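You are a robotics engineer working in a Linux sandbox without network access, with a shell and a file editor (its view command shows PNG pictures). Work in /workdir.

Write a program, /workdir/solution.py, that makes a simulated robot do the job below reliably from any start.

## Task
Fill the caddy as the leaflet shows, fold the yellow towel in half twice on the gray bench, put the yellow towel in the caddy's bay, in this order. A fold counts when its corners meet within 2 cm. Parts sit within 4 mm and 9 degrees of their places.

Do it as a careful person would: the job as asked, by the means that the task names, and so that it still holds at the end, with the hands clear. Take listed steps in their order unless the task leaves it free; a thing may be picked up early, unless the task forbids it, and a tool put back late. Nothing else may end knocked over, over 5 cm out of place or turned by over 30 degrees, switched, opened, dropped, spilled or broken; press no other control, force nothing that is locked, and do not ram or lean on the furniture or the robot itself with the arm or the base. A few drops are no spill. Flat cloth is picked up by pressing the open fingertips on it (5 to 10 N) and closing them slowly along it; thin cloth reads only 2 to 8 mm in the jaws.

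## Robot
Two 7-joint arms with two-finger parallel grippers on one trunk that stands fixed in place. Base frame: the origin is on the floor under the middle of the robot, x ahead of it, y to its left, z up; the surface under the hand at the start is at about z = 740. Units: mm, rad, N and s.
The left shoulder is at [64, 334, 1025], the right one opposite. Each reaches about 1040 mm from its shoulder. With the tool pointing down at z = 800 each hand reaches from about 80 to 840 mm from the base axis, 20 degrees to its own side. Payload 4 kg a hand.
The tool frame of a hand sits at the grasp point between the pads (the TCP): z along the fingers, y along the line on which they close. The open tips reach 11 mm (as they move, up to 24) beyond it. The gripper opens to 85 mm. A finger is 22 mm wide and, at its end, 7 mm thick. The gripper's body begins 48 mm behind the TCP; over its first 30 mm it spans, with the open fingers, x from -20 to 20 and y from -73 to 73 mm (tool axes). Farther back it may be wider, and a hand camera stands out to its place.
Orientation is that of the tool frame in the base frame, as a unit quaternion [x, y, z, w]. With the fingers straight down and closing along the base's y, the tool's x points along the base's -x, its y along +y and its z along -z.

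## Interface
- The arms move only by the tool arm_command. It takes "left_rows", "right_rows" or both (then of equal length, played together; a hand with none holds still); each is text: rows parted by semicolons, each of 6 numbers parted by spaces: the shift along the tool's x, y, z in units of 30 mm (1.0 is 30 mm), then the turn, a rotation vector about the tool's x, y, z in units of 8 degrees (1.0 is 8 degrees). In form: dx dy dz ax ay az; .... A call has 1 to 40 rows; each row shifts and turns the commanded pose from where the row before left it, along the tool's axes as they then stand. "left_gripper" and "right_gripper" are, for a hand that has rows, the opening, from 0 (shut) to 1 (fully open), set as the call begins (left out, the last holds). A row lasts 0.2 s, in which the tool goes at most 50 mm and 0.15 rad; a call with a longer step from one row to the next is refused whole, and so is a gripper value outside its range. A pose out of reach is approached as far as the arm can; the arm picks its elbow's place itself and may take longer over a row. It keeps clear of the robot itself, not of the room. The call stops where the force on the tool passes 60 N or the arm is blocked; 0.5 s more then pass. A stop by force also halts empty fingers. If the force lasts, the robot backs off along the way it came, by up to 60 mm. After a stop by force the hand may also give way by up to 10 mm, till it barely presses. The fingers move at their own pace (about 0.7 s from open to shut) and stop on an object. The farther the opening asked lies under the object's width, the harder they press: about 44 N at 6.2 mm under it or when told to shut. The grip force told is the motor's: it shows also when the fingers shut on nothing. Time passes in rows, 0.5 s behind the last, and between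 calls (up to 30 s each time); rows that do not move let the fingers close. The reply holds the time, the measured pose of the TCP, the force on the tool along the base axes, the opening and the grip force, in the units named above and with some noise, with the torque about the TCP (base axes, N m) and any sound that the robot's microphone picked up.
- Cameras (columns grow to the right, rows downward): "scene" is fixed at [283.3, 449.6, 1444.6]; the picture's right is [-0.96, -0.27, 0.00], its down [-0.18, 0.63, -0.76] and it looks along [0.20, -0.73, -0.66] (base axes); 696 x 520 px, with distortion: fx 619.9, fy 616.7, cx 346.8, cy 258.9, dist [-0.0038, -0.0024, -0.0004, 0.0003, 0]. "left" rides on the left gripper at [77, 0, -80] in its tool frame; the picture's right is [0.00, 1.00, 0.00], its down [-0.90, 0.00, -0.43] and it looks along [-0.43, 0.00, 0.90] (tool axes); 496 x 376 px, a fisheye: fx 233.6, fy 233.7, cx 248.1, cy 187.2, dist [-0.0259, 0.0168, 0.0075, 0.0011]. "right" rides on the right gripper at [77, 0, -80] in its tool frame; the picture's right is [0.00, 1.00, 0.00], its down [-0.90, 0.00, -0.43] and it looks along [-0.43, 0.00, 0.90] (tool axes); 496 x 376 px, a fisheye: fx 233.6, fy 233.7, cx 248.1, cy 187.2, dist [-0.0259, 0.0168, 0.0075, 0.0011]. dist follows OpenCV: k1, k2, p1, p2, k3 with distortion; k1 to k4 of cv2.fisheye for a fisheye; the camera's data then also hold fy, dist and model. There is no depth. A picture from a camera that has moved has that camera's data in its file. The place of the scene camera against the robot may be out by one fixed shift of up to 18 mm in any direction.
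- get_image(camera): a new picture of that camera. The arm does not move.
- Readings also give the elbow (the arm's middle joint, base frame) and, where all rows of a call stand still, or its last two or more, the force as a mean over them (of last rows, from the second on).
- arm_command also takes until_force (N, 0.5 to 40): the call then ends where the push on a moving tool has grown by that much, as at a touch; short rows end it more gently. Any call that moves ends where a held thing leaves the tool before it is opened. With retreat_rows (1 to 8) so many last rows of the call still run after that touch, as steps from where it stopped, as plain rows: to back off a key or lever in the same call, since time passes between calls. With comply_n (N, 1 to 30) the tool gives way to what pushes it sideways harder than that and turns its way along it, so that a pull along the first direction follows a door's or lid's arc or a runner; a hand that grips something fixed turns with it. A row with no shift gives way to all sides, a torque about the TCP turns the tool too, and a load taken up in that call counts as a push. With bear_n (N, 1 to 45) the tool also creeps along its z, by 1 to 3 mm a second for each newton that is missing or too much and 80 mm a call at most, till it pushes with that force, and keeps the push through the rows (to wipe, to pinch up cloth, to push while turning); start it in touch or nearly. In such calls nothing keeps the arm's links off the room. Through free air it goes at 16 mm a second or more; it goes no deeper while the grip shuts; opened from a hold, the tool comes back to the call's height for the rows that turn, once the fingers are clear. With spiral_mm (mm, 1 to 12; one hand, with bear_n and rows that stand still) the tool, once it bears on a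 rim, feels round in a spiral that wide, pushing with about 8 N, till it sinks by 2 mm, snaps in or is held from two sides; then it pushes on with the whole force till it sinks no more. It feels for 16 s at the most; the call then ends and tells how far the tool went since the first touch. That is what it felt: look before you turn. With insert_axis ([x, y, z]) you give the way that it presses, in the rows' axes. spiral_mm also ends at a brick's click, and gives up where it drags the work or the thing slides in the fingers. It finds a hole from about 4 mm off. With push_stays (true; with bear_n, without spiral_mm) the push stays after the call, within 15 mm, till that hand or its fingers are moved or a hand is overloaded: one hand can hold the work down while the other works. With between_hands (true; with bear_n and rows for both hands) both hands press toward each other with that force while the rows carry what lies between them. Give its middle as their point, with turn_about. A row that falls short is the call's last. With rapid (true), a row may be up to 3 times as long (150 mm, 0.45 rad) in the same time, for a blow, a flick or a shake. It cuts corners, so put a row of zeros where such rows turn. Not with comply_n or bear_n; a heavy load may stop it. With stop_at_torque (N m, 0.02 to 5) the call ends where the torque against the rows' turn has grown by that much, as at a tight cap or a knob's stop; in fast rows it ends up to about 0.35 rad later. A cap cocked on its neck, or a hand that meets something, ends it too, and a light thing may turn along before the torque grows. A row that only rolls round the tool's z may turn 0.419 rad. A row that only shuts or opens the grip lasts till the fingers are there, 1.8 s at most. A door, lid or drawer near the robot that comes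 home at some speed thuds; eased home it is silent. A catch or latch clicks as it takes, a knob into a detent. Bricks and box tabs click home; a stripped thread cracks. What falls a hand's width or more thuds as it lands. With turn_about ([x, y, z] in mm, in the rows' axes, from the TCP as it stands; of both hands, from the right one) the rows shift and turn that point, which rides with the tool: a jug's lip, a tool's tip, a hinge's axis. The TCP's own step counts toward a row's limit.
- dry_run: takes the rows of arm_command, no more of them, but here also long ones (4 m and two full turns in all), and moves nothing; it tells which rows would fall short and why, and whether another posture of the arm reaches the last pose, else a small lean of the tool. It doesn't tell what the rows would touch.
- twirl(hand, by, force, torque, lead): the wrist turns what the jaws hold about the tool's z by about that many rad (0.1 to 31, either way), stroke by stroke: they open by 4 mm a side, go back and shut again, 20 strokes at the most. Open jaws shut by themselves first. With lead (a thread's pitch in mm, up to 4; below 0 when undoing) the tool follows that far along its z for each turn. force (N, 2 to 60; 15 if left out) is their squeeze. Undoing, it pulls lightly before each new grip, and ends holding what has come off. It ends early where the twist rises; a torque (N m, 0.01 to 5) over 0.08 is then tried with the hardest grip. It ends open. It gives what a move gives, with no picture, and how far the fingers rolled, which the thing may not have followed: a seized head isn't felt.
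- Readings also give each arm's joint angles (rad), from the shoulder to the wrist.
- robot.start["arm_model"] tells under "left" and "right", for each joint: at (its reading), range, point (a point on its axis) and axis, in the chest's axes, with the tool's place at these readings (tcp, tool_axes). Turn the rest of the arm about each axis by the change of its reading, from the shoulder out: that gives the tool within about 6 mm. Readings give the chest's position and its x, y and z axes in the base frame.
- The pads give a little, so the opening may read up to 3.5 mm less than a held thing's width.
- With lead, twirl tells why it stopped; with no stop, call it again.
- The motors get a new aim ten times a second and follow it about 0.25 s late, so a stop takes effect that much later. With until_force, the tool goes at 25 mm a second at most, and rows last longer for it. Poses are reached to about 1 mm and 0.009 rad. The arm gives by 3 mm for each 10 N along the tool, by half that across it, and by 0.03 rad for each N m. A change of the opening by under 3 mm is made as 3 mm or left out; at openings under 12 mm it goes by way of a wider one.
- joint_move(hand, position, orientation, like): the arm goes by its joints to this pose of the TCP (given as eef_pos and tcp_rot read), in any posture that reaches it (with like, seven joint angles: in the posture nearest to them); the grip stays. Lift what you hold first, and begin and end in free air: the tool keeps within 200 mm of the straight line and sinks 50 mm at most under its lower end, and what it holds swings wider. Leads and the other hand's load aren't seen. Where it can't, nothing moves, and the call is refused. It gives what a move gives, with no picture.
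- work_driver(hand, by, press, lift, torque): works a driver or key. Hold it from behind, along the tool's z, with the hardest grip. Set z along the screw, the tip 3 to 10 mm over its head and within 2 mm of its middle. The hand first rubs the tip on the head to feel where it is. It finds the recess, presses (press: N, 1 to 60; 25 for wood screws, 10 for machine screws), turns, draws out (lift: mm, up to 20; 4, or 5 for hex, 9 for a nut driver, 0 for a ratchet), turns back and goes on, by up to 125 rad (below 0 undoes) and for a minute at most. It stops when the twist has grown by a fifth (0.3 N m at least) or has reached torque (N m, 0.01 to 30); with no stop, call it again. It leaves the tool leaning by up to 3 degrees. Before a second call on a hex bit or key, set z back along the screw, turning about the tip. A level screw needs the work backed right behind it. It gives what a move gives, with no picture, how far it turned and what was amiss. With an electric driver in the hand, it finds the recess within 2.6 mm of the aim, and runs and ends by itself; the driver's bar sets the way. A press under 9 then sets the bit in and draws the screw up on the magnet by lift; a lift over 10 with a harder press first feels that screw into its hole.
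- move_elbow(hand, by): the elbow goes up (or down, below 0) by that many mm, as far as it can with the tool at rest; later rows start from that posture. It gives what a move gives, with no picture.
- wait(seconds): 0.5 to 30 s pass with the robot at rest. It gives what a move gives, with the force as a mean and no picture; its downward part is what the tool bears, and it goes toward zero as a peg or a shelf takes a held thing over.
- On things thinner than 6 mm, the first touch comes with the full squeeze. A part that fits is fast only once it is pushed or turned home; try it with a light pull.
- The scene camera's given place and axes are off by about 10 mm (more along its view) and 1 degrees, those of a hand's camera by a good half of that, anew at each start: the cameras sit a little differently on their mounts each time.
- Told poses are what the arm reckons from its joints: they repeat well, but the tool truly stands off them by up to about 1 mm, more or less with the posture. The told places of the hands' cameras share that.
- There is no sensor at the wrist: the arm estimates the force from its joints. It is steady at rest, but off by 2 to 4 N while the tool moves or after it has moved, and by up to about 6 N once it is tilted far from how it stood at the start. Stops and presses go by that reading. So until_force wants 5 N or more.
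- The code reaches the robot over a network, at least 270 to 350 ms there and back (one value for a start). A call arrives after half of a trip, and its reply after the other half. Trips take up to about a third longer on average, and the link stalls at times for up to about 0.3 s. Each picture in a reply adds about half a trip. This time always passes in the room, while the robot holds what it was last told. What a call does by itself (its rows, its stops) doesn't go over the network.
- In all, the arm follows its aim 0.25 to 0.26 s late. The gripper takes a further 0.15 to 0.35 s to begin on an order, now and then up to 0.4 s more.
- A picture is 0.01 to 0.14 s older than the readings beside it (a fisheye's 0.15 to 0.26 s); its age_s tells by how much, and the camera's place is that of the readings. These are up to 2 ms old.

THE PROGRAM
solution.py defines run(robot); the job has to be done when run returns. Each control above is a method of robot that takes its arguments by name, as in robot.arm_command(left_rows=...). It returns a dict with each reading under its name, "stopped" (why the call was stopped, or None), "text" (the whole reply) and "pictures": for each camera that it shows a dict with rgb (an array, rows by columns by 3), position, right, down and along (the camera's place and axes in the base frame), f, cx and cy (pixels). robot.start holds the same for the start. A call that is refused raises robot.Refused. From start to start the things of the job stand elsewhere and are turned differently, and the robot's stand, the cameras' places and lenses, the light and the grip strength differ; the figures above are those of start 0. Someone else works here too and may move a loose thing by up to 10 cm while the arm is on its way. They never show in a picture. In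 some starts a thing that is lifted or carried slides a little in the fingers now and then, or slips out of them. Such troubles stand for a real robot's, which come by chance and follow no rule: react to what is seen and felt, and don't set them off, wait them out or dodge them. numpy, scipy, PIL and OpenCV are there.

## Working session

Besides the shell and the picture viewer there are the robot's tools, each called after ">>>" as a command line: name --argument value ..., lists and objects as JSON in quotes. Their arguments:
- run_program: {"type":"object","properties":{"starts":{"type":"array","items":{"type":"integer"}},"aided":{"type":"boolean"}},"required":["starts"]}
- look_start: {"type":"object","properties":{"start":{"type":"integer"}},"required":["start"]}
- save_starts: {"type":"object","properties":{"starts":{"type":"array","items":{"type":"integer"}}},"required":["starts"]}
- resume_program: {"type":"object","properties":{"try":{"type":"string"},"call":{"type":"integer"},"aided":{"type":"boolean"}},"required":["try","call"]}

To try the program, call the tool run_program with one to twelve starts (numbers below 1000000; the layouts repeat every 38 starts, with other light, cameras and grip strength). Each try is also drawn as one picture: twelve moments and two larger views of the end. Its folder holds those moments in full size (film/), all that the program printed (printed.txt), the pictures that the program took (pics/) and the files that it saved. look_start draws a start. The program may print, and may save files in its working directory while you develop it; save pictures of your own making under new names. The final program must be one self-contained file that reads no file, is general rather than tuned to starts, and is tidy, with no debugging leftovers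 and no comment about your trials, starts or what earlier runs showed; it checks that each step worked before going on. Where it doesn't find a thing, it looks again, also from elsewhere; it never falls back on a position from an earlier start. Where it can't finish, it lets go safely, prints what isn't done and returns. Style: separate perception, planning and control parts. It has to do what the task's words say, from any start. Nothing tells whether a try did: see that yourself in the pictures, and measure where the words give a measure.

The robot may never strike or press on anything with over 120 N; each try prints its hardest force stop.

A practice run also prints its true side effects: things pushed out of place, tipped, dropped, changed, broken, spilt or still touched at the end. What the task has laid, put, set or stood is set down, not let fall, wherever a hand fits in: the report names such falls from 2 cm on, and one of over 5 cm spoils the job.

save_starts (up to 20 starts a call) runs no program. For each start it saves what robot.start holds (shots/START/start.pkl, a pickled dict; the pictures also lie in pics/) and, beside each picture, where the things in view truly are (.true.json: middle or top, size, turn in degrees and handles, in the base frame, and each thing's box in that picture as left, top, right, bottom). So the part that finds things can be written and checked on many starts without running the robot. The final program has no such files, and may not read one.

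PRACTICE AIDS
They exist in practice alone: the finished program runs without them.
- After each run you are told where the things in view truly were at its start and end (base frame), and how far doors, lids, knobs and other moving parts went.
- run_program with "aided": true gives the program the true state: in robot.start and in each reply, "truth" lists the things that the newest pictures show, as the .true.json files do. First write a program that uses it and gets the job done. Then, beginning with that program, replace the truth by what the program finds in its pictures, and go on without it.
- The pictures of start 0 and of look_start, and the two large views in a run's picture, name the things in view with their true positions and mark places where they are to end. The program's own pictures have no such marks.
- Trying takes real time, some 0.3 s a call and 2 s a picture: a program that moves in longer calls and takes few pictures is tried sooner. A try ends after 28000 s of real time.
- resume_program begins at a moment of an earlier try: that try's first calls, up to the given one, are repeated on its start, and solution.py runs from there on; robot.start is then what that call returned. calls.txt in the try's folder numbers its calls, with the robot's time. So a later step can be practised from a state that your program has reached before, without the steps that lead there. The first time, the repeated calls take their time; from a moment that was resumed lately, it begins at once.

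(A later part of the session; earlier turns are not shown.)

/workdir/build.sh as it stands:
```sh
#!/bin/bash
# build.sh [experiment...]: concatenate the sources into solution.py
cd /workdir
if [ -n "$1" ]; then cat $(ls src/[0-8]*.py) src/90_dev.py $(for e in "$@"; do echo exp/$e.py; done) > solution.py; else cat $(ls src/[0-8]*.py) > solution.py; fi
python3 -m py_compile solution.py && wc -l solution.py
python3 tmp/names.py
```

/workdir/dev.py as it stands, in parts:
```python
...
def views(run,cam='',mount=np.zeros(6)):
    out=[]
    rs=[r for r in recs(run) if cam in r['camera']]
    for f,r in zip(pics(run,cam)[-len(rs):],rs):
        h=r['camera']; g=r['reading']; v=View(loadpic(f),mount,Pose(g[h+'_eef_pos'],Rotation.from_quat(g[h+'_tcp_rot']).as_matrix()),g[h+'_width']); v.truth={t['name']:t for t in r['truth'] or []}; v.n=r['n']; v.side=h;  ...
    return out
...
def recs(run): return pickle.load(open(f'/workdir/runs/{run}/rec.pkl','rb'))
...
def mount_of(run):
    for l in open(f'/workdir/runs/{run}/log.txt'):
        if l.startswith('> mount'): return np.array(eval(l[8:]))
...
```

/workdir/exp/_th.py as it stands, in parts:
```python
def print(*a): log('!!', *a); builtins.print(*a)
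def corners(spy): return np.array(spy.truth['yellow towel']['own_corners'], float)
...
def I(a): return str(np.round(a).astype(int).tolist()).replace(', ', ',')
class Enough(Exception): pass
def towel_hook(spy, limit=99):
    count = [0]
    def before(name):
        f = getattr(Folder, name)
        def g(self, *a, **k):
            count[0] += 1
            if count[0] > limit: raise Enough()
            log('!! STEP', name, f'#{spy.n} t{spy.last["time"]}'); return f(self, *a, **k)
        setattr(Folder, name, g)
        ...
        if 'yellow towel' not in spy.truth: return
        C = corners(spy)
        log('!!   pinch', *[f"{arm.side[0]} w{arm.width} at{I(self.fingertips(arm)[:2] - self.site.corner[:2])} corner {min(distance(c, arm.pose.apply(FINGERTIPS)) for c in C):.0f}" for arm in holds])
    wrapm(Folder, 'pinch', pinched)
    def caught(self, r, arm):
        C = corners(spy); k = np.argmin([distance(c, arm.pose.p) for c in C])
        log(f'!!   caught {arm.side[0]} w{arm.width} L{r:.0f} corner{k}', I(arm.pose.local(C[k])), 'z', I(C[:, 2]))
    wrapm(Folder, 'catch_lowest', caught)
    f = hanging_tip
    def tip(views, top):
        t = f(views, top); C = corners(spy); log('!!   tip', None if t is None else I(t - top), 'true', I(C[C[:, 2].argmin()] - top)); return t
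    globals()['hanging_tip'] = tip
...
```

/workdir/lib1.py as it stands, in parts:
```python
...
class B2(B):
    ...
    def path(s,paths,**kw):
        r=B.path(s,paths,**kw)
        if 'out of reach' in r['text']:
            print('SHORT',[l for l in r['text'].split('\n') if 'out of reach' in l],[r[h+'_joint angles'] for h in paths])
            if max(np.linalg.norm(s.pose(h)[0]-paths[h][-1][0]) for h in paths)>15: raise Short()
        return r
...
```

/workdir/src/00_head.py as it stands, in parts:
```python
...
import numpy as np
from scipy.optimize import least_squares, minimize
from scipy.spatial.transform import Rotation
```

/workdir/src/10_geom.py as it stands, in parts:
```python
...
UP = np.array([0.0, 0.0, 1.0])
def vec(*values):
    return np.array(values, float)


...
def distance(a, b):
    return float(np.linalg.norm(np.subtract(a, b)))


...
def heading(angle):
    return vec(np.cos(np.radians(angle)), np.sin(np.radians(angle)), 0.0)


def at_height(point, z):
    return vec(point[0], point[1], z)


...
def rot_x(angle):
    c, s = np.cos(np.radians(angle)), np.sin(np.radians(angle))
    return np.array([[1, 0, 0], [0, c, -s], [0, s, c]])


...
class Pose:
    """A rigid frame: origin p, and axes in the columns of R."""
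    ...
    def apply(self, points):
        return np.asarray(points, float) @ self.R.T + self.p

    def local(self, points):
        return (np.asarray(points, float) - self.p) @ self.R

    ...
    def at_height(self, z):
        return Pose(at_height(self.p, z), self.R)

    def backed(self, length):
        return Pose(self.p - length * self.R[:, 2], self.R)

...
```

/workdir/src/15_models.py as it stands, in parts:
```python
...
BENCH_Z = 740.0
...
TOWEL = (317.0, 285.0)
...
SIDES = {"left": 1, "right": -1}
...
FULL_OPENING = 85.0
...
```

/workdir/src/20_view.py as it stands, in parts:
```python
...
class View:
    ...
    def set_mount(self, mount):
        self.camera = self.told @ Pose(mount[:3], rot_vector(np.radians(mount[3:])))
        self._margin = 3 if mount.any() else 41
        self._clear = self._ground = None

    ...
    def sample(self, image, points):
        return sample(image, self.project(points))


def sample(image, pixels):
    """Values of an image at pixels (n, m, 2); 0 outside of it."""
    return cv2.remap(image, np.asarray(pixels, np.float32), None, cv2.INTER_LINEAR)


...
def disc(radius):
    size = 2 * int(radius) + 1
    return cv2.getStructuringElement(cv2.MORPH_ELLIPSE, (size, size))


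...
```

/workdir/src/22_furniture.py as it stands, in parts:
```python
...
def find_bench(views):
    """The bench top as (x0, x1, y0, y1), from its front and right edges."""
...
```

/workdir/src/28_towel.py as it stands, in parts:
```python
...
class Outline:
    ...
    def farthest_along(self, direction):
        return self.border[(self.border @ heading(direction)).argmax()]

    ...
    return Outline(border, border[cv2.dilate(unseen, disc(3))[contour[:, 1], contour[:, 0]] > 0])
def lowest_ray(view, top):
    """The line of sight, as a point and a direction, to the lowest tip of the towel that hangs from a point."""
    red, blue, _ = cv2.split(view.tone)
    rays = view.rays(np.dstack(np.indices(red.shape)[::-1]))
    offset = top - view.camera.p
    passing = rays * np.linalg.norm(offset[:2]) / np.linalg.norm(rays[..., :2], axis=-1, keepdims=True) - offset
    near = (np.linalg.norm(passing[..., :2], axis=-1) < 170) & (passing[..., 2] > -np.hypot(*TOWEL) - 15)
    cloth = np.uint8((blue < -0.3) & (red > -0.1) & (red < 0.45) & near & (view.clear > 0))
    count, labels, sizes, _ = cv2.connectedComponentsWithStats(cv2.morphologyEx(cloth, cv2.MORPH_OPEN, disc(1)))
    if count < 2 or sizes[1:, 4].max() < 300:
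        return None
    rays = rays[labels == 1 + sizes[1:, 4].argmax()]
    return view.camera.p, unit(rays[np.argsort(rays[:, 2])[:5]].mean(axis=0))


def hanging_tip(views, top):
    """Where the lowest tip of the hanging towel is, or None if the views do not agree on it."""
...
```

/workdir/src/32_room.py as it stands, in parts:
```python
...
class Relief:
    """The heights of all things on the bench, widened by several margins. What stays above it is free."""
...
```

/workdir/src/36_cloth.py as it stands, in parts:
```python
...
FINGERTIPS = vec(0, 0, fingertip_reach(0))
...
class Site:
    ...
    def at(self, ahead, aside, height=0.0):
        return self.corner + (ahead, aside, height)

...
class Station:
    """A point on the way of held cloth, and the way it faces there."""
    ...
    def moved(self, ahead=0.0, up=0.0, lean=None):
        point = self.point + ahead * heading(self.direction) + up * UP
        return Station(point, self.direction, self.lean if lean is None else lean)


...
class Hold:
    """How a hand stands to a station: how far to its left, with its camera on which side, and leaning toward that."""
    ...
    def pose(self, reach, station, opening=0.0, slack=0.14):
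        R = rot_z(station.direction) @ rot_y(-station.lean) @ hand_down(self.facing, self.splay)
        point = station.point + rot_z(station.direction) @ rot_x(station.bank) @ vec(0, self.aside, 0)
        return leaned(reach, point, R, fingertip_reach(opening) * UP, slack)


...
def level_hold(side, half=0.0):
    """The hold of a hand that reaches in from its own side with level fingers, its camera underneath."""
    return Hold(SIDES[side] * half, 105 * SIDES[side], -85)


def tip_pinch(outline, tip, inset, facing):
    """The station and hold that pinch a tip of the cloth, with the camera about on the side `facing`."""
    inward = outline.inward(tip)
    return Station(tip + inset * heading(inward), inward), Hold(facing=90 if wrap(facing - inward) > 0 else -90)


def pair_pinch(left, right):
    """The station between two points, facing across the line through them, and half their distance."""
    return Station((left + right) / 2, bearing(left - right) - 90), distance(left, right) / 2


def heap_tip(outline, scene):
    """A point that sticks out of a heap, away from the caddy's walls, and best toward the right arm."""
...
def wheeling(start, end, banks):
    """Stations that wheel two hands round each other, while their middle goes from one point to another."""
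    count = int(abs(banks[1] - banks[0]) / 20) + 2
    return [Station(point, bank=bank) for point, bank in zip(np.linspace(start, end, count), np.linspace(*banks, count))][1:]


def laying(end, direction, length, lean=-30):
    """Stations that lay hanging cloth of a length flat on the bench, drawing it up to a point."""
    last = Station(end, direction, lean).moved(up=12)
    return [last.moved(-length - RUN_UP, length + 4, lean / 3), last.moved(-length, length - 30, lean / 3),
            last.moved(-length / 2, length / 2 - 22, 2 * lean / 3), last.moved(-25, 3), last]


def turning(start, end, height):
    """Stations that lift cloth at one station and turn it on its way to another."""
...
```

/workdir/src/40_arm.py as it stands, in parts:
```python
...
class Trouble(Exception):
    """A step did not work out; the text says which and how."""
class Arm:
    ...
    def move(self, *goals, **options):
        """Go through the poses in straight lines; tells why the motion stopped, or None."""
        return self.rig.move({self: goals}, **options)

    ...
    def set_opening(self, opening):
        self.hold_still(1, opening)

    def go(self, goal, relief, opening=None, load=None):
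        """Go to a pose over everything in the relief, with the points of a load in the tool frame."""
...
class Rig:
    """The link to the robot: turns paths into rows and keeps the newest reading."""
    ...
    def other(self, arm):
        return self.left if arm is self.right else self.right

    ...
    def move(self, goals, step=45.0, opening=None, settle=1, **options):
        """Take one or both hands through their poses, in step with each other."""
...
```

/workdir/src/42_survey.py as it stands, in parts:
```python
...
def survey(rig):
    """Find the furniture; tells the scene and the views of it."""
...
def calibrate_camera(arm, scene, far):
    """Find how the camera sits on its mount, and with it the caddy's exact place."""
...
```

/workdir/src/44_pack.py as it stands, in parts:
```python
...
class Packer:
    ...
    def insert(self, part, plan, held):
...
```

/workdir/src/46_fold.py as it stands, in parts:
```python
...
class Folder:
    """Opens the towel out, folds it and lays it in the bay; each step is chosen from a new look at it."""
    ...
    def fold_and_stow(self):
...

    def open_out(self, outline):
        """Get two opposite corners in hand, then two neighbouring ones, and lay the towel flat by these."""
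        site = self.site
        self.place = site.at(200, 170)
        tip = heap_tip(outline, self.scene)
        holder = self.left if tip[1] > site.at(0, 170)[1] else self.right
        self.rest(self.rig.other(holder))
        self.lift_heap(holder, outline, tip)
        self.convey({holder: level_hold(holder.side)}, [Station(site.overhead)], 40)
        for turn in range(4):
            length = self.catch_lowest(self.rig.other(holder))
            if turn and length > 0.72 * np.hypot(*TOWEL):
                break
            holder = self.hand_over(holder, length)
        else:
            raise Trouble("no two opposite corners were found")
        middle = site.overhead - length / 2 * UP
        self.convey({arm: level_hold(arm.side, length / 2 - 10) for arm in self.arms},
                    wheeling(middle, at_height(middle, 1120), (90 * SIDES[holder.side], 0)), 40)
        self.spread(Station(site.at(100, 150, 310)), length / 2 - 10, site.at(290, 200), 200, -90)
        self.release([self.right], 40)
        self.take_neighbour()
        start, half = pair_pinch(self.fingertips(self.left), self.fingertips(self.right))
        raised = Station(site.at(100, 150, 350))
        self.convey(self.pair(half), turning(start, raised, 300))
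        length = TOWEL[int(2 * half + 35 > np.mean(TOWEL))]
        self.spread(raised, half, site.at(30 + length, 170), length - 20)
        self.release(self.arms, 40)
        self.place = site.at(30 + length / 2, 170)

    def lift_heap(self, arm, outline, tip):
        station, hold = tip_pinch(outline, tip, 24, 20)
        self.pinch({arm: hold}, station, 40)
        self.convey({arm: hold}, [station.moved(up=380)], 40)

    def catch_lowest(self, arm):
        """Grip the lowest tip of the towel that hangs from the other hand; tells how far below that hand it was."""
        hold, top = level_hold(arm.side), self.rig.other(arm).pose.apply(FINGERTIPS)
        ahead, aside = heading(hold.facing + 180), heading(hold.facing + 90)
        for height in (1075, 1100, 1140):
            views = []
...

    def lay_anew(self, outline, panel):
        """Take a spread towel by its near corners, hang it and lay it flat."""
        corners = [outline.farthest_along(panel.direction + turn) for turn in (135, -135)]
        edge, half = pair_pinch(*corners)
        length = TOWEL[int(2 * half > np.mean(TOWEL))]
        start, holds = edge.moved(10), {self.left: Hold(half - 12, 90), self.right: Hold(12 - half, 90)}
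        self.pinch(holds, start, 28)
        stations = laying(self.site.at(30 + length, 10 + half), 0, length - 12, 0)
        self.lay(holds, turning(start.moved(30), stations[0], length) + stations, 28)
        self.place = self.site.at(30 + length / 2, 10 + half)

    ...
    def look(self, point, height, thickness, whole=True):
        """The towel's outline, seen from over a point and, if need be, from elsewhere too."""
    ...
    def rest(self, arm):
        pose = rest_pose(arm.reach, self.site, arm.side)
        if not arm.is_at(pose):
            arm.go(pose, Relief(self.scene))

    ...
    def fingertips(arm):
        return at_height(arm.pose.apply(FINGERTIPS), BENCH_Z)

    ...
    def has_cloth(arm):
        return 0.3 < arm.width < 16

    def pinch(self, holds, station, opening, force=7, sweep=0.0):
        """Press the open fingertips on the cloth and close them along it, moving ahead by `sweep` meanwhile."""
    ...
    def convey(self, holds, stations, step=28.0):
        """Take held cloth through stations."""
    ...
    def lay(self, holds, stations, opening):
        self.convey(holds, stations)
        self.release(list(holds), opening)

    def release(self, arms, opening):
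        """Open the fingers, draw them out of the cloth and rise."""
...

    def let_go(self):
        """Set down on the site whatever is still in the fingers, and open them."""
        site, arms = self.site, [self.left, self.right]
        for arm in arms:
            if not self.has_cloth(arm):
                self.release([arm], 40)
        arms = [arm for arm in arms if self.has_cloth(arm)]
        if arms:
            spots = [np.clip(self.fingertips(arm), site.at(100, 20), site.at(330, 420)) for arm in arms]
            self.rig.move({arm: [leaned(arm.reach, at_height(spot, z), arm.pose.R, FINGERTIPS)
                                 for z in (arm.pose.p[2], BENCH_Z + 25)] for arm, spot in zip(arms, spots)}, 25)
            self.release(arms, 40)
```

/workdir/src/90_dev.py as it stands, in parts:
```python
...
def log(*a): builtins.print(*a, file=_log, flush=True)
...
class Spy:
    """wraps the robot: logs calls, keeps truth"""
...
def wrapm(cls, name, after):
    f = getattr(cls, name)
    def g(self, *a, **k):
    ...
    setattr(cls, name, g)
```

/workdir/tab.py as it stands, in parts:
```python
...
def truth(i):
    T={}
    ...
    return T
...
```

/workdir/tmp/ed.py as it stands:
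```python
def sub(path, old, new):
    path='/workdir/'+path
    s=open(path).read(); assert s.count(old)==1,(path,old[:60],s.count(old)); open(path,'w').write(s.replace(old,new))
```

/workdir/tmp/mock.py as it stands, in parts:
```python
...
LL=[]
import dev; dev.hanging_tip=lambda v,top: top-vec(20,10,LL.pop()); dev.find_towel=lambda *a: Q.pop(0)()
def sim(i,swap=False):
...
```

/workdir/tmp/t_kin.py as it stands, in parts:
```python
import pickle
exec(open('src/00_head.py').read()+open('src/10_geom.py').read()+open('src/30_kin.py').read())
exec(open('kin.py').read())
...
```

View /workdir/tmp/m.png

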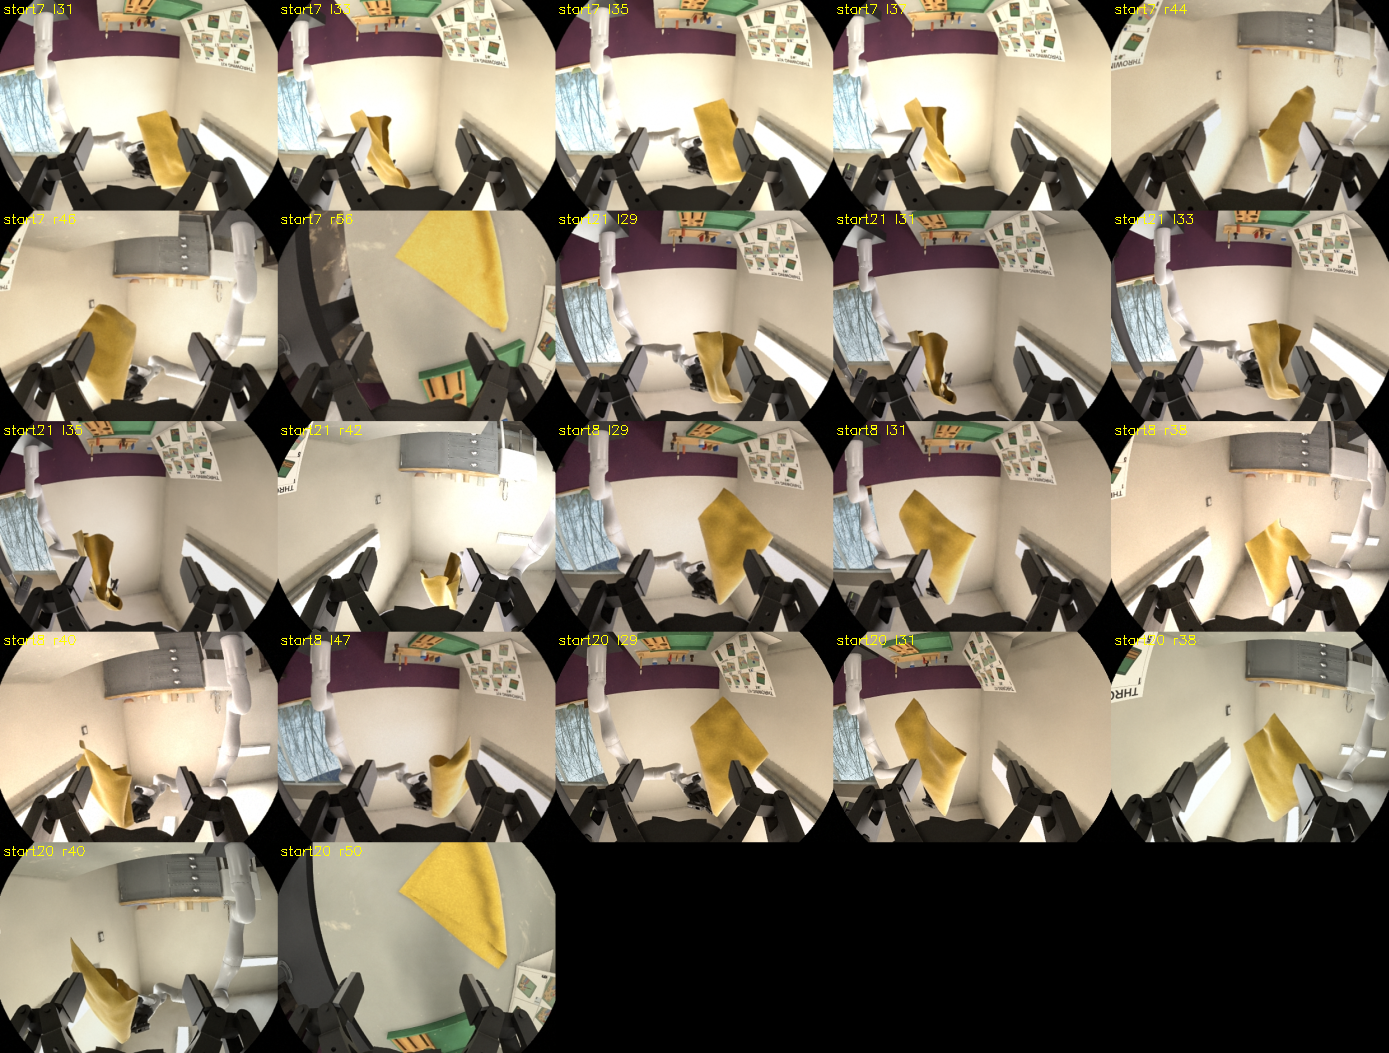

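```bash
cd /workdir; for s in 8 20; do grep -B1 "gripper': 0.0" runs/037_start$s/log.txt | sed 's/ q\[[^]]*\]//g; s/arm_c//' | cut -c1-150; done; echo; tail -22 runs/037_start8/log.txt | sed 's/ q\[[^]]*\]//g; s/arm_c//' | cut -c1-170;  tail -9 runs/037_start20/log.txt | sed 's/ q\[[^]]*\]//g; s/arm_c//' | cut -c1-170; tail -8 runs/037_start7/log.txt | sed 's/ q\[[^]]*\]//g; s/arm_c//' | cut -c1-170
```

```text
  #24  t54.5 r79 r[636.9  25.1 766.6] F[-1.2 -1.3  7. ] w41.2/1 {'bear_n': 7} 
  #25  t56.4 r86 r[638.7  25.5 768.8] F[ 1.  -0.5  7.5] w2.9/27 {'bear_n': 7, 'right_gripper': 0.0} 
--
  #32  t75.0 r146 l[ 481.9   73.9 1049.6] F[ 0.5 -1.6 -0.2] w85.1/0  
  #33  t79.3 r160 l[ 482.    74.1 1049.8] F[ 0.5 -1.5  0.1] w1.5/26 {'left_gripper': 0.0} 
--
  #41  t95.9 r226 r[ 536.4    6.3 1113.5] F[-1.5  0.4 -3. ] w84.7/0  
  #42  t101.8 r245 r[ 536.4    6.2 1113.2] F[-2.1  0.4 -2.4] w2.9/7 {'right_gripper': 0.0} 
--
  #54  t122.3 r313 l[ 519.2  102.9 1116.2] F[-1.8 -2.1 -0.5] w84.7/0  
  #55  t128.1 r332 l[ 519.3  103.3 1116.3] F[-1.8 -2.1 -0.4] w2.5/7 {'left_gripper': 0.0} 
--
  #63  t143.5 r393 r[ 500.7  -37.4 1094.7] F[-3.3 -0.3 -1.9] w85.1/0  
  #64  t146.2 r401 r[ 500.4  -37.5 1094.8] F[-3.5 -0.2 -1.9] w2.5/26 {'right_gripper': 0.0} 
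--
  #76  t179.0 r513 r[503.4 112.3 764.9] F[-0.8 -0.4  5.7] w29.3/0 {'bear_n': 7} 
  #77  t185.0 r532 r[504.4 113.3 765.6] F[2.8 1.1 6.9] w1.1/8 {'bear_n': 7, 'right_gripper': 0.0} 
!!   pinch r w1.1 at[111,185] corner 1
  #78  t186.1 r535 r[504.4 113.3 765.6] F[2.9 1.2 6.9] w1.1/8 {'right_gripper': 0.0} 
!!   resqueeze 0 [8.2] [(1.1, 8.1)]
  #79  t187.1 r538 r[504.4 113.3 765.6] F[2.9 1.  7. ] w1.1/8 {'right_gripper': 0.0} 
  #24  t52.9 r75 r[425.5 -24.8 767.8] F[-0.7 -1.   6.5] w39.6/0 {'bear_n': 7} 
  #25  t54.8 r84 r[427.  -25.1 770.4] F[ 2.  -0.6  7.4] w2.4/40 {'bear_n': 7, 'right_gripper': 0.0} 
--
  #32  t73.0 r143 l[ 484.1   75.6 1042.3] F[-0.2 -0.8  5.3] w85.2/0  
  #33  t78.8 r159 l[ 484.3   75.9 1042.4] F[-0.2 -0.9  5.4] w2.8/7 {'left_gripper': 0.0} 
--
  #41  t94.4 r221 r[ 542.4   -7.7 1079.1] F[ 1.8 -0.9  1.5] w85.2/0  
  #42  t96.8 r228 r[ 542.3   -8.1 1079.2] F[ 2.  -0.8  1.7] w1.6/40 {'right_gripper': 0.0} 
--
  #55  t131.2 r337 r[410.5 131.  766. ] F[-1.3  1.1  5.8] w28.4/0 {'bear_n': 7} 
  #56  t133.0 r343 r[411.9 131.5 766.3] F[ 0.6 -1.2  6.5] w0.0/30 {'bear_n': 7, 'right_gripper': 0.0} 

  #65  t149.2 r411 l[ 513.3  215.9 1122.2] F[-1.2 -3.3 -1.3] w2.5/7 r[ 513.3 -119.8 1122.4] F[-0.5  0.  -4.1] w2.5/27  
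  #66  t152.5 r422 l[ 493.6  221.8 1074. ] F[-0.2  0.2 -0.3] w2.5/7 r[ 493.9  -66.2 1074.2] F[ 0.8  1.2 -1.1] w2.5/27  
  #67  t155.1 r430 l[ 492.7  261.7 1073.9] F[-1.2 -1.4  0.3] w2.5/7 r[ 493.6 -106.3 1074.4] F[ 0.1  2.8 -1.5] w2.5/27 {'until_force': 6} 
  #68  t160.2 r449 l[684.4 308.7 775.2] F[-0.8  0.  -0.6] w2.5/7 r[683.9 -52.3 775.2] F[-0.5  1.5 -1.6] w2.5/27  
  #69  t161.9 r456 r[684.2 -52.  774.9] F[-0.3 -0.1 -1.6] w40.5/0 {'right_gripper': 0.47} 
  #70  t164.1 r464 r[684.5 -52.2 870. ] F[-1.6  1.9 -0.8] w40.5/0  
  #71  t169.8 r482 r[523.6  27.9 918. ] F[ 1.5  1.4 -2.3] w84.7/0 {'right_gripper': 1.0} 
#72 img right
!!   look#72 area 0.47 cut 64 C [[93,183,6],[311,0,15],[110,230,1],[291,402,36]]
  #73  t172.8 r493 r[501.6 112.2 863.7] F[-1.2  1.  -1.4] w28.3/0 {'right_gripper': 0.33} 
  #74  t174.1 r497 r[501.7 112.8 815.7] F[-1.5  1.8 -1.1] w28.3/0  
  #75  t176.9 r506 r[501.8 112.4 771.3] F[-0.1  0.3 -1.4] w28.3/0 {'until_force': 10} 
  #76  t179.0 r513 r[503.4 112.3 764.9] F[-0.8 -0.4  5.7] w29.3/0 {'bear_n': 7} 
  #77  t185.0 r532 r[504.4 113.3 765.6] F[2.8 1.1 6.9] w1.1/8 {'bear_n': 7, 'right_gripper': 0.0} 
!!   pinch r w1.1 at[111,185] corner 1
  #78  t186.1 r535 r[504.4 113.3 765.6] F[2.9 1.2 6.9] w1.1/8 {'right_gripper': 0.0} 
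!!   resqueeze 0 [8.2] [(1.1, 8.1)]
  #79  t187.1 r538 r[504.4 113.3 765.6] F[2.9 1.  7. ] w1.1/8 {'right_gripper': 0.0} 
!!   resqueeze 0.05 [8.1] [(1.1, 8.1)]
  #80  t189.1 r545 l[683.7 308.1 800.5] F[-1.9  0.1 -0.1] w2.5/7 r[502.2 112.2 793.3] F[ 1.2  1.8 -1.8] w0.0/0  stopped in row 6 (right hand): the held thing left the too
!! towel: the hands did not get it to its place: stopped in row 6 (right hand): the held thing left the tool; the commanded pose is now the measured one
!! FAILED 
!!   look#50 area 0.47 cut 76 C [[115,200,4],[327,-5,3],[134,191,4],[290,403,10]]
  #51 move_ t123.3 r315 r[409.4  30.8 917.4] F[ 1.  -0.6  0.3] w84.8/0 {'by': 56.59} 
  #52  t125.1 r320 r[409.7 131.1 863.2] F[ 1.  -0.3  1. ] w28.4/0 {'right_gripper': 0.33} 
  #53  t126.3 r324 r[410.5 131.3 817. ] F[ 0.7 -0.5  0.4] w28.4/0  
  #54  t129.2 r331 r[409.8 131.1 771.4] F[ 0.1 -0.2  2. ] w28.4/0 {'until_force': 10} 
  #55  t131.2 r337 r[410.5 131.  766. ] F[-1.3  1.1  5.8] w28.4/0 {'bear_n': 7} 
  #56  t133.0 r343 r[411.9 131.5 766.3] F[ 0.6 -1.2  6.5] w0.0/30 {'bear_n': 7, 'right_gripper': 0.0} 
!! towel: the fingers did not catch it
!! FAILED 
!!   look#56 area 0.49 cut 99 C [[158,187,1],[329,-4,11],[100,204,1],[287,408,25]]
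  #57  t135.6 r382 r[457.  155.5 863.9] F[ 1.1  1.2 -2.6] w28.3/0 {'right_gripper': 0.33} 
  #58  t136.8 r386 r[457.  155.9 816.9] F[ 0.2  0.2 -1.8] w28.3/0  
  #59  t139.7 r395 r[456.4 155.4 771.2] F[ 1.   0.8 -2.3] w28.3/0 {'until_force': 10} 
  #60  t141.7 r400 r[457.6 156.6 764.3] F[ 0.3 -0.8  7.5] w28.3/0 {'bear_n': 7} 
  #61  t147.7 r419 r[458.7 157.5 765. ] F[3.4 1.6 6.7] w0.0/2 {'bear_n': 7, 'right_gripper': 0.0} 
!! towel: the fingers did not catch it
!! FAILED 
```

```bash
cd /workdir; cat src/00_head.py; python3 - <<'E'
import sys; sys.path.insert(0,'tmp')
from ed import sub
s=open('src/28_towel.py').read()
s=s[:s.index('def lowest_ray(')]+'''def hanging_tip(views, top, bite):
    """The point `bite` over the lowest tip of the towel that hangs from a point, or None.

    The towel is what is left of the space there after each view has carved away what it shows empty.
    """
    points = top + np.moveaxis(np.mgrid[-128:129:4, -128:129:4, -440:-130:3], 0, -1)
    votes = 0
    for view in views:
        red, blue, _ = cv2.split(view.tone)
        cloth = cv2.dilate(np.uint8((blue < -0.27) & (red > -0.1) & (red < 0.45)), disc(1))
        votes = votes + view.sample(np.float32(np.where(cloth, 1, -3) * view.clear), points.reshape(len(points), -1, 3))
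    labels, count = ndimage.label(votes.reshape(points.shape[:3]) > 1.5, np.ones((3, 3, 3)))
    if count == 0:
        return None
    towel = points[labels == 1 + np.bincount(labels.flat)[1:].argmax()]
    tip = towel[towel[:, 2].argmin()]
    for rise in np.linspace(0, bite, 4)[1:]:
        around = towel[(np.abs(towel[:, 2] - towel[:, 2].min() - rise) < 3) & (np.linalg.norm(towel - tip, axis=1) < 30)]
        tip = around.mean(axis=0) if len(around) else tip
    return tip if len(towel) > 500 else None


'''
open('src/28_towel.py','w').write(s)
sub('src/00_head.py','from scipy.optimize','from scipy import ndimage\nfrom scipy.optimize')
E
cat > tmp/hull.py <<'E'
import sys; sys.path.insert(0,'/workdir')
from dev import *
import time
for run in sys.argv[1:]:
    m=mount_of(run); V=views(run); R={r['n']:r['reading'] for r in recs(run)}
    V=[v for v in V if abs(v.tool.R[2,2])<0.6]
    k=0; n=2 if run.startswith('037') else 3
    for k in range(0,len(V)-n+1,n):
        vs=V[k:k+n]; o='left' if vs[0].side=='right' else 'right'; g=R[vs[0].n]
        for v in vs:
            if v.side=='right': v.set_mount(m)
        top=Pose(g[o+'_eef_pos'],Rotation.from_quat(g[o+'_tcp_rot']).as_matrix()).apply(FINGERTIPS)
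        t0=time.time(); t=hanging_tip(vs,top,18); C=np.array(vs[-1].truth['yellow towel']['own_corners']); c=C[C[:,2].argmin()]
        print(run,vs[0].side,vs[0].n,(c-top).round(),None if t is None else (t-c).round(),f'{time.time()-t0:.2f}')
E
python3 tmp/hull.py 037_start{7,8,20,21}
```

```text
"""Fill the caddy, fold the yellow towel twice on the bench and lay it in the caddy's bay."""
import itertools
from dataclasses import dataclass, replace
from functools import lru_cache, partial

import cv2
import numpy as np
from scipy.optimize import least_squares, minimize
from scipy.spatial.transform import Rotation

037_start7 left 31 [ -36.   39. -291.] [-13.  -9.  13.] 0.15
037_start7 left 35 [ -36.   38. -291.] [-9. 11. 19.] 0.13
037_start7 right 44 [ -32.  -57. -334.] [ 5. 10. 20.] 0.14
037_start8 left 29 [ -40.   29. -371.] [ 6.  2. 18.] 0.13
037_start8 right 38 [   8.  -62. -329.] [-9.  4. 27.] 0.14
037_start8 left 47 [  -7.   51. -305.] [  22. -101.  120.] 0.15
037_start8 left 51 [  -3.   51. -305.] [-3.  5. 21.] 0.15
037_start8 right 60 [ -17.  -79. -325.] [-0.  2. 20.] 0.13
037_start20 left 29 [ -30.   26. -378.] [-8. -0. 22.] 0.13
037_start20 right 38 [  24.  -59. -345.] [-5.  1. 25.] 0.14
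037_start21 left 29 [ -39.   30. -273.] [ 45. -61.  67.] 0.12
037_start21 left 33 [ -39.   30. -273.] [-7. 12. 13.] 0.13
037_start21 right 42 [  -2.   10. -206.] [  -8. -100.   -3.] 0.13
037_start21 left 51 [ -12.   42. -239.] [ 18. -65.  90.] 0.13
037_start21 left 55 [ -13.   43. -239.] None 0.14
037_start21 left 59 [ -11.   43. -239.] [-24.  -1.  18.] 0.14
```

```bash
cd /workdir; python3 - <<'E'
import sys; sys.path.insert(0,'tmp')
from ed import sub
f='src/46_fold.py'
s=open(f).read()
a=s.index('    def open_out('); b=s.index('    def lay_anew(')
s=s[:a]+'''    def open_out(self, outline):
        """Get two opposite corners in hand, then two neighbouring ones, and lay the towel flat by these."""
        site = self.site
        self.place = site.at(200, 170)
        self.take_opposite_corners(outline)
        self.spread(Station(site.at(100, 170, 310)), np.hypot(*TOWEL), site.at(290, 200), 200, -90)
        self.release([self.right], 40)
        triangle = self.look(site.at(130, 200), 270, 3, whole=False)
        edge, half = pair_pinch(self.fingertips(self.left), triangle.farthest_along(165))
        self.pinch({self.right: Hold(14 - half, 90)}, edge.moved(10), 28)
        length = TOWEL[int(2 * half + 20 > np.mean(TOWEL))]
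        raised = Station(site.at(100, 150, 350))
        self.convey(self.pair(half - 12), turning(edge.moved(10), raised, 300))
        self.spread(raised, 2 * half + 15, site.at(30 + length, 170), length - 20)
        self.release(self.arms, 40)
        self.place = site.at(30 + length / 2, 170)

    def take_opposite_corners(self, outline):
        """Hang the towel from one hand and catch its lowest corner with the other, by turns."""
        tip, top = heap_tip(outline, self.scene), self.site.overhead
        holder = self.left if tip[1] > self.site.at(0, 170)[1] else self.right
        self.rest(self.rig.other(holder))
        self.lift_heap(holder, outline, tip)
        self.convey({holder: level_hold(holder.side)}, [Station(top)], 40)
        length = self.catch_lowest(self.rig.other(holder))
        for _ in range(2):
            holder = self.hand_over(holder, length)
            length = self.catch_lowest(self.rig.other(holder))
            if length > 0.63 * np.hypot(*TOWEL):
                middle = top - length / 2 * UP
                return self.convey({arm: level_hold(arm.side, length / 2 - 10) for arm in self.arms},
                                   wheeling(middle, at_height(middle, 1120), (90 * SIDES[holder.side], 0)), 40)
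        raise Trouble("no two opposite corners were found")

    def lift_heap(self, arm, outline, tip):
        station, hold = tip_pinch(outline, tip, 22, 20)
        self.pinch({arm: hold}, station, 32)
        self.convey({arm: hold}, [station.moved(up=380)], 40)

    def catch_lowest(self, arm):
        """Grip the lowest tip of the towel that hangs from the other hand; tells how far below that hand it was."""
        hold, top = level_hold(arm.side), self.rig.other(arm).pose.apply(FINGERTIPS)
        ahead, aside = heading(hold.facing + 180), heading(hold.facing + 90)
        for _ in range(2):
            views = []
            for offset in (85, -85, 0):
                station = Station(top - 170 * ahead + offset * aside - 255 * UP)
                arm.go(hold.pose(arm.reach, station), Relief(self.scene), FULL_OPENING)
                views.append(arm.look())
            tip = hanging_tip(views, top, 19)
            if tip is None or tip[2] > top[2] - 200:
                break
            before, there = (hold.pose(arm.reach, Station(tip + depth * ahead)) for depth in (-65, 18))
            arm.move(before, there, step=30)
            arm.set_opening(0)
            if self.has_cloth(arm):
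                return distance(top, arm.pose.apply(FINGERTIPS))
            arm.move(before, opening=FULL_OPENING)
        raise Trouble("its lowest corner could not be caught")

    def hand_over(self, holder, length):
        """Bring the lower hand to the top, and let the towel hang from it alone; tells that hand."""
        sign, top, half = SIDES[holder.side], self.site.overhead, min(length / 2 - 10, 150)
        self.convey({arm: level_hold(arm.side, half) for arm in self.arms},
                    wheeling(top - length / 2 * UP, top + rot_x(-58 * sign) @ vec(0, sign * half, 0),
                             (90 * sign, -58 * sign)), 40)
        holder.set_opening(FULL_OPENING)
        holder.move(holder.aim.backed(55), settle=0)
        return self.rig.other(holder)

    def pair(self, half, right_facing=90):
        return {self.left: Hold(half, 90), self.right: Hold(-half, right_facing)}

    def spread(self, raised, widest, end, length, right_facing=90):
        """Pull the towel taut between the hands at a station, and lay it down up to a point."""
        self.convey(self.pair(self.gap / 2 + 4, right_facing), [raised], 40)
        self.rig.move({arm: [hold.pose(arm.reach, raised)] for arm, hold in self.pair(widest / 2, right_facing).items()},
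                      until_force=6)
        self.convey(self.pair(self.gap / 2 - 5, right_facing), laying(end, 0, length, 0))

    @property
    def gap(self):
        return distance(self.fingertips(self.left), self.fingertips(self.right))

'''+s[b:]
s=s[:s.index('    def let_go(')]+'''    def let_go(self):
        """Open the fingers and withdraw, after laying on the site whatever hangs from them."""
        holder = next(filter(self.has_cloth, self.arms), None)
        for arm in self.arms:
            if arm is not holder:
                self.release([arm], 60)
                self.rest(arm)
        if holder:
            self.place = self.site.at(170, 150)
            height = np.clip(holder.pose.p[2] - BENCH_Z, 150, 330)
            self.lay({holder: Hold(facing=45)}, [Station(self.site.at(110, 170, height)),
                                                 Station(self.site.at(260, 130, 25))], 60)
'''
open(f,'w').write(s)
sub('exp/_th.py',"def tip(views, top):\n        t = f(views, top)","def tip(views, top, bite):\n        t = f(views, top, bite)")
sub('exp/_th.py',"if count[0] > limit: raise Enough()","if count[0] > limit or spy.last['time'] > until: raise Enough()")
sub('exp/_th.py',"def towel_hook(spy, limit=99):","def towel_hook(spy, limit=99, until=9999):")
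sub('exp/_th.py',"    f = hanging_tip\n","    wrapm(Folder, 'spread', lambda self, r, *a: log(f'!!   spread {self.gap:.0f} of {a[1]:.0f}'))\n    f = hanging_tip\n")
sub('tmp/mock.py',"lambda v,top:","lambda v,top,b:")
E
cat > exp/tw.py <<'E'
def run(robot):
    spy = Spy(robot); rig = Rig(spy); towel_hook(spy, 7, 330)
    try:
        scene, views = survey(rig); folder = Folder(rig, scene)
        calibrate_camera(rig.right, scene, views); scene.bench = find_bench(views); log('> mount', rig.right.mount.round(2).tolist())
        folder.fold_and_stow(); print('DONE', spread(spy), I(scene.caddy.local(corners(spy))))
    except (Trouble, Enough) as t: print('FAILED', t)
E
python3 tmp/mock.py 3,21,8,13,20,29 2>&1 | cut -c1-220 | head -30;  ./build.sh _th tw
```

```text
[228, 68, -62]
3 [345.  83.] fetch 0.14/189/0 openR 0.04/84/0 openL 0.04/84/0 relay 0.14/145/0 fold1 0.15/55/0 fold2 0.14/41/8 stow 0.19/108/0 end 0.94/534/0 [30, 99, 102, 28, 28, 32, 34, 4]
21 [395.  68.] fetch 0.15/185/0 openR 0.06/98/3 openL 0.06/98/3 relay 0.16/145/0 fold1 0.15/49/0 fold2 0.14/43/9 stow 0.06/102/0 end 0.76/529/0 
8 [395. -70.] fetch 0.15/183/0 openR 0.14/113/0 openL 0.14/113/0 relay 0.14/145/0 fold1 0.18/93/0 fold2 0.15/40/8 stow 0.26/99/0 end 0.51/550/0 
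13 [280.  25.] fetch 0.14/164/0 openR 0.13/78/0 openL 0.13/78/0 relay 0.07/145/0 fold1 0.14/81/0 fold2 0.17/40/8 stow 0.27/93/0 end 0.82/532/0 
20 [280. -70.] fetch 0.15/180/0 openR 0.18/116/0 openL 0.18/116/0 relay 0.11/145/0 fold1 0.17/121/0 fold2 0.23/40/8 stow 0.43/93/0 end 0.77/550/0 
29 [ 345. -109.] fetch 0.16/176/0 openR 0.22/126/0 openL 0.22/126/0 relay 0.35/145/0 fold1 0.15/115/0 fold2 0.14/40/8 stow 0.32/98/0 end 0.88/550/0 
2620 solution.py
```

>>> run_program --starts '[7,21,8,20]' --aided true

```text
start 7: the program ran to its end; ended at 349 s after 144 calls; force stops 0; side effects: none; picture: runs/038_start7/film.png
truly, at the start (base frame, mm): green caddy middle [610.0, -217.0, 755.0], turned -84.0 degrees; bamboo rib middle [623.0, -454.0, 776.0], turned -87.0 degrees; blue rib middle [666.0, -452.0, 776.0], turned -87.0 degrees; red rib middle [580.0, -456.0, 776.0], turned -87.0 degrees; slip jar middle [785.0, -543.0, 765.0], turned -40.0 degrees; texture roller middle [496.0, -630.0, 773.0], turned 53.0 degrees; round stamp middle [565.0, -584.0, 766.0], turned 108.0 degrees; square stamp middle [616.0, -376.0, 775.0], turned -11.0 degrees; slip brush middle [388.0, -425.0, 819.0], turned -87.0 degrees; yellow towel middle [596.0, 51.0, 758.0], its own corners [[558.0, 61.0, 743.0], [508.0, 123.0, 764.0], [673.0, 19.0, 741.0], [651.0, -46.0, 748.0]], 24% lying open; gray bench top [735.0, -170.0, 740.0], turned -90.0 degrees; caddy's bay top [664.0, -211.0, 746.0], turned -84.0 degrees; drying board middle [525.0, -459.0, 754.0], turned -87.0 degrees
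truly, at the end (base frame, mm): green caddy middle [610.0, -217.0, 755.0], turned -84.0 degrees; bamboo rib middle [623.0, -454.0, 776.0], turned -87.0 degrees; blue rib middle [666.0, -452.0, 776.0], turned -87.0 degrees; red rib middle [580.0, -456.0, 776.0], turned -87.0 degrees; slip jar middle [785.0, -543.0, 765.0], turned -40.0 degrees; texture roller middle [496.0, -630.0, 773.0], turned 53.0 degrees; round stamp middle [565.0, -584.0, 766.0], turned 108.0 degrees; square stamp middle [616.0, -376.0, 775.0], turned -11.0 degrees; slip brush middle [388.0, -425.0, 819.0], turned -87.0 degrees; yellow towel middle [595.0, 142.0, 745.0], its own corners [[713.0, -24.0, 745.0], [442.0, 13.0, 742.0], [496.0, 317.0, 751.0], [692.0, 267.0, 746.0]], 86% lying open; gray bench top [735.0, -170.0, 740.0], turned -90.0 degrees; caddy's bay top [664.0, -211.0, 746.0], turned -84.0 degrees
towel: the fingers did not catch it
FAILED

start 21: the program ran to its end; ended at 352 s after 145 calls; force stops 0; side effects: none; picture: runs/038_start21/film.png
truly, at the start (base frame, mm): green caddy middle [605.0, -115.0, 755.0], turned -77.0 degrees; bamboo rib middle [693.0, -430.0, 776.0], turned -90.0 degrees; blue rib middle [736.0, -430.0, 776.0], turned -90.0 degrees; red rib middle [650.0, -430.0, 776.0], turned -90.0 degrees; slip jar middle [862.0, -429.0, 765.0], turned 119.0 degrees; texture roller middle [502.0, -296.0, 773.0], turned -137.0 degrees; round stamp middle [661.0, -352.0, 775.0], turned 56.0 degrees; square stamp middle [520.0, -491.0, 775.0], turned -45.0 degrees; slip brush middle [460.0, -390.0, 819.0], turned -90.0 degrees; yellow towel middle [662.0, 122.0, 759.0], its own corners [[611.0, 113.0, 741.0], [595.0, 196.0, 766.0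], [720.0, 105.0, 741.0], [671.0, 22.0, 741.0]], 22% lying open; caddy's bay top [659.0, -102.0, 746.0], turned -77.0 degrees; drying board middle [595.0, -430.0, 754.0], turned -90.0 degrees
truly, at the end (base frame, mm): green caddy middle [605.0, -115.0, 755.0], turned -77.0 degrees; bamboo rib middle [693.0, -430.0, 776.0], turned -90.0 degrees; blue rib middle [736.0, -430.0, 776.0], turned -90.0 degrees; red rib middle [650.0, -430.0, 776.0], turned -90.0 degrees; slip jar middle [862.0, -429.0, 765.0], turned 119.0 degrees; texture roller middle [502.0, -296.0, 773.0], turned -137.0 degrees; round stamp middle [661.0, -352.0, 775.0], turned 56.0 degrees; square stamp middle [520.0, -491.0, 775.0], turned -45.0 degrees; slip brush middle [460.0, -390.0, 819.0], turned -90.0 degrees; yellow towel middle [656.0, 254.0, 750.0], its own corners [[638.0, 216.0, 792.0], [657.0, 142.0, 752.0], [744.0, 362.0, 741.0], [588.0, 376.0, 752.0]], 45% lying open; gray bench top [785.0, -120.0, 740.0], turned -90.0 degrees; caddy's bay top [659.0, -102.0, 746.0], turned -77.0 degrees
towel: the fingers did not catch it
towel: the hands did not get it to its place: stopped in row 4 (left hand): the held thing left the tool; the commanded pose is now the measured one
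FAILED

start 8: the program ran to its end; ended at 344 s after 144 calls; force stops 0; side effects: none; picture: runs/038_start8/film.png
truly, at the start (base frame, mm): green caddy middle [664.0, -323.0, 755.0], turned -96.0 degrees; bamboo rib middle [702.0, -582.0, 776.0], turned -95.0 degrees; blue rib middle [745.0, -586.0, 776.0], turned -95.0 degrees; red rib middle [659.0, -579.0, 776.0], turned -95.0 degrees; slip jar middle [617.0, -509.0, 774.0], turned -156.0 degrees; texture roller middle [545.0, -725.0, 773.0], turned 30.0 degrees; round stamp middle [440.0, -435.0, 766.0], turned -101.0 degrees; square stamp middle [445.0, -612.0, 775.0], turned -180.0 degrees; slip brush middle [473.0, -524.0, 819.0], turned -95.0 degrees; yellow towel middle [696.0, -34.0, 759.0], its own corners [[652.0, -42.0, 741.0], [618.0, 41.0, 757.0], [743.0, -54.0, 768.0], [746.0, -127.0, 741.0]], 24% lying open; gray bench top [785.0, -270.0, 740.0], turned -90.0 degrees; caddy's bay top [719.0, -329.0, 746.0], turned -96.0 degrees; drying board middle [604.0, -574.0, 754.0], turned -95.0 degrees
truly, at the end (base frame, mm): green caddy middle [664.0, -323.0, 755.0], turned -96.0 degrees; bamboo rib middle [702.0, -582.0, 776.0], turned -95.0 degrees; blue rib middle [745.0, -586.0, 776.0], turned -95.0 degrees; red rib middle [659.0, -579.0, 776.0], turned -95.0 degrees; slip jar middle [617.0, -509.0, 774.0], turned -156.0 degrees; texture roller middle [545.0, -725.0, 773.0], turned 30.0 degrees; round stamp middle [440.0, -435.0, 766.0], turned -101.0 degrees; square stamp middle [445.0, -612.0, 775.0], turned -180.0 degrees; slip brush middle [473.0, -524.0, 819.0], turned -95.0 degrees; yellow towel middle [658.0, 117.0, 743.0], its own corners [[725.0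, -42.0, 743.0], [494.0, -6.0, 754.0], [560.0, 295.0, 741.0], [735.0, 212.0, 760.0]], 81% lying open; gray bench top [785.0, -270.0, 740.0], turned -90.0 degrees; caddy's bay top [719.0, -329.0, 746.0], turned -96.0 degrees
towel: the fingers did not catch it
FAILED

start 20: the program ran to its end; ended at 348 s after 143 calls; force stops 0; side effects: none; picture: runs/038_start20/film.png
truly, at the start (base frame, mm): green caddy middle [454.0, -315.0, 755.0], turned -78.0 degrees; bamboo rib middle [493.0, -580.0, 776.0], turned -90.0 degrees; blue rib middle [536.0, -580.0, 776.0], turned -90.0 degrees; red rib middle [450.0, -580.0, 776.0], turned -90.0 degrees; slip jar middle [343.0, -708.0, 765.0], turned -147.0 degrees; texture roller middle [453.0, -701.0, 750.0], turned 0.0 degrees; round stamp middle [603.0, -609.0, 766.0], turned 127.0 degrees; square stamp middle [457.0, -757.0, 766.0], turned 46.0 degrees; slip brush middle [260.0, -540.0, 819.0], turned -90.0 degrees; yellow towel middle [486.0, -85.0, 759.0], its own corners [[446.0, -88.0, 741.0], [412.0, -11.0, 768.0], [545.0, -75.0, 741.0], [538.0, -183.0, 741.0]], 22% lying open; gray bench top [585.0, -270.0, 740.0], turned -90.0 degrees; caddy's bay top [507.0, -304.0, 746.0], turned -78.0 degrees; drying board middle [395.0, -580.0, 754.0], turned -90.0 degrees; throwing kit leaflet middle [781.0, -279.0, 873.0], turned -86.0 degrees
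truly, at the end (base frame, mm): green caddy middle [454.0, -315.0, 755.0], turned -78.0 degrees; bamboo rib middle [493.0, -580.0, 776.0], turned -90.0 degrees; blue rib middle [536.0, -580.0, 776.0], turned -90.0 degrees; red rib middle [450.0, -580.0, 776.0], turned -90.0 degrees; slip jar middle [343.0, -708.0, 765.0], turned -147.0 degrees; texture roller middle [453.0, -701.0, 750.0], turned 0.0 degrees; round stamp middle [603.0, -609.0, 766.0], turned 127.0 degrees; square stamp middle [457.0, -757.0, 766.0], turned 46.0 degrees; slip brush middle [260.0, -540.0, 819.0], turned -90.0 degrees; yellow towel middle [524.0, 102.0, 744.0], its own corners [[635.0, -63.0, 757.0], [367.0, -24.0, 741.0], [407.0, 160.0, 741.0], [630.0, 240.0, 762.0]], 76% lying open; gray bench top [585.0, -270.0, 740.0], turned -90.0 degrees; caddy's bay top [507.0, -304.0, 746.0], turned -78.0 degrees
FAILED
```

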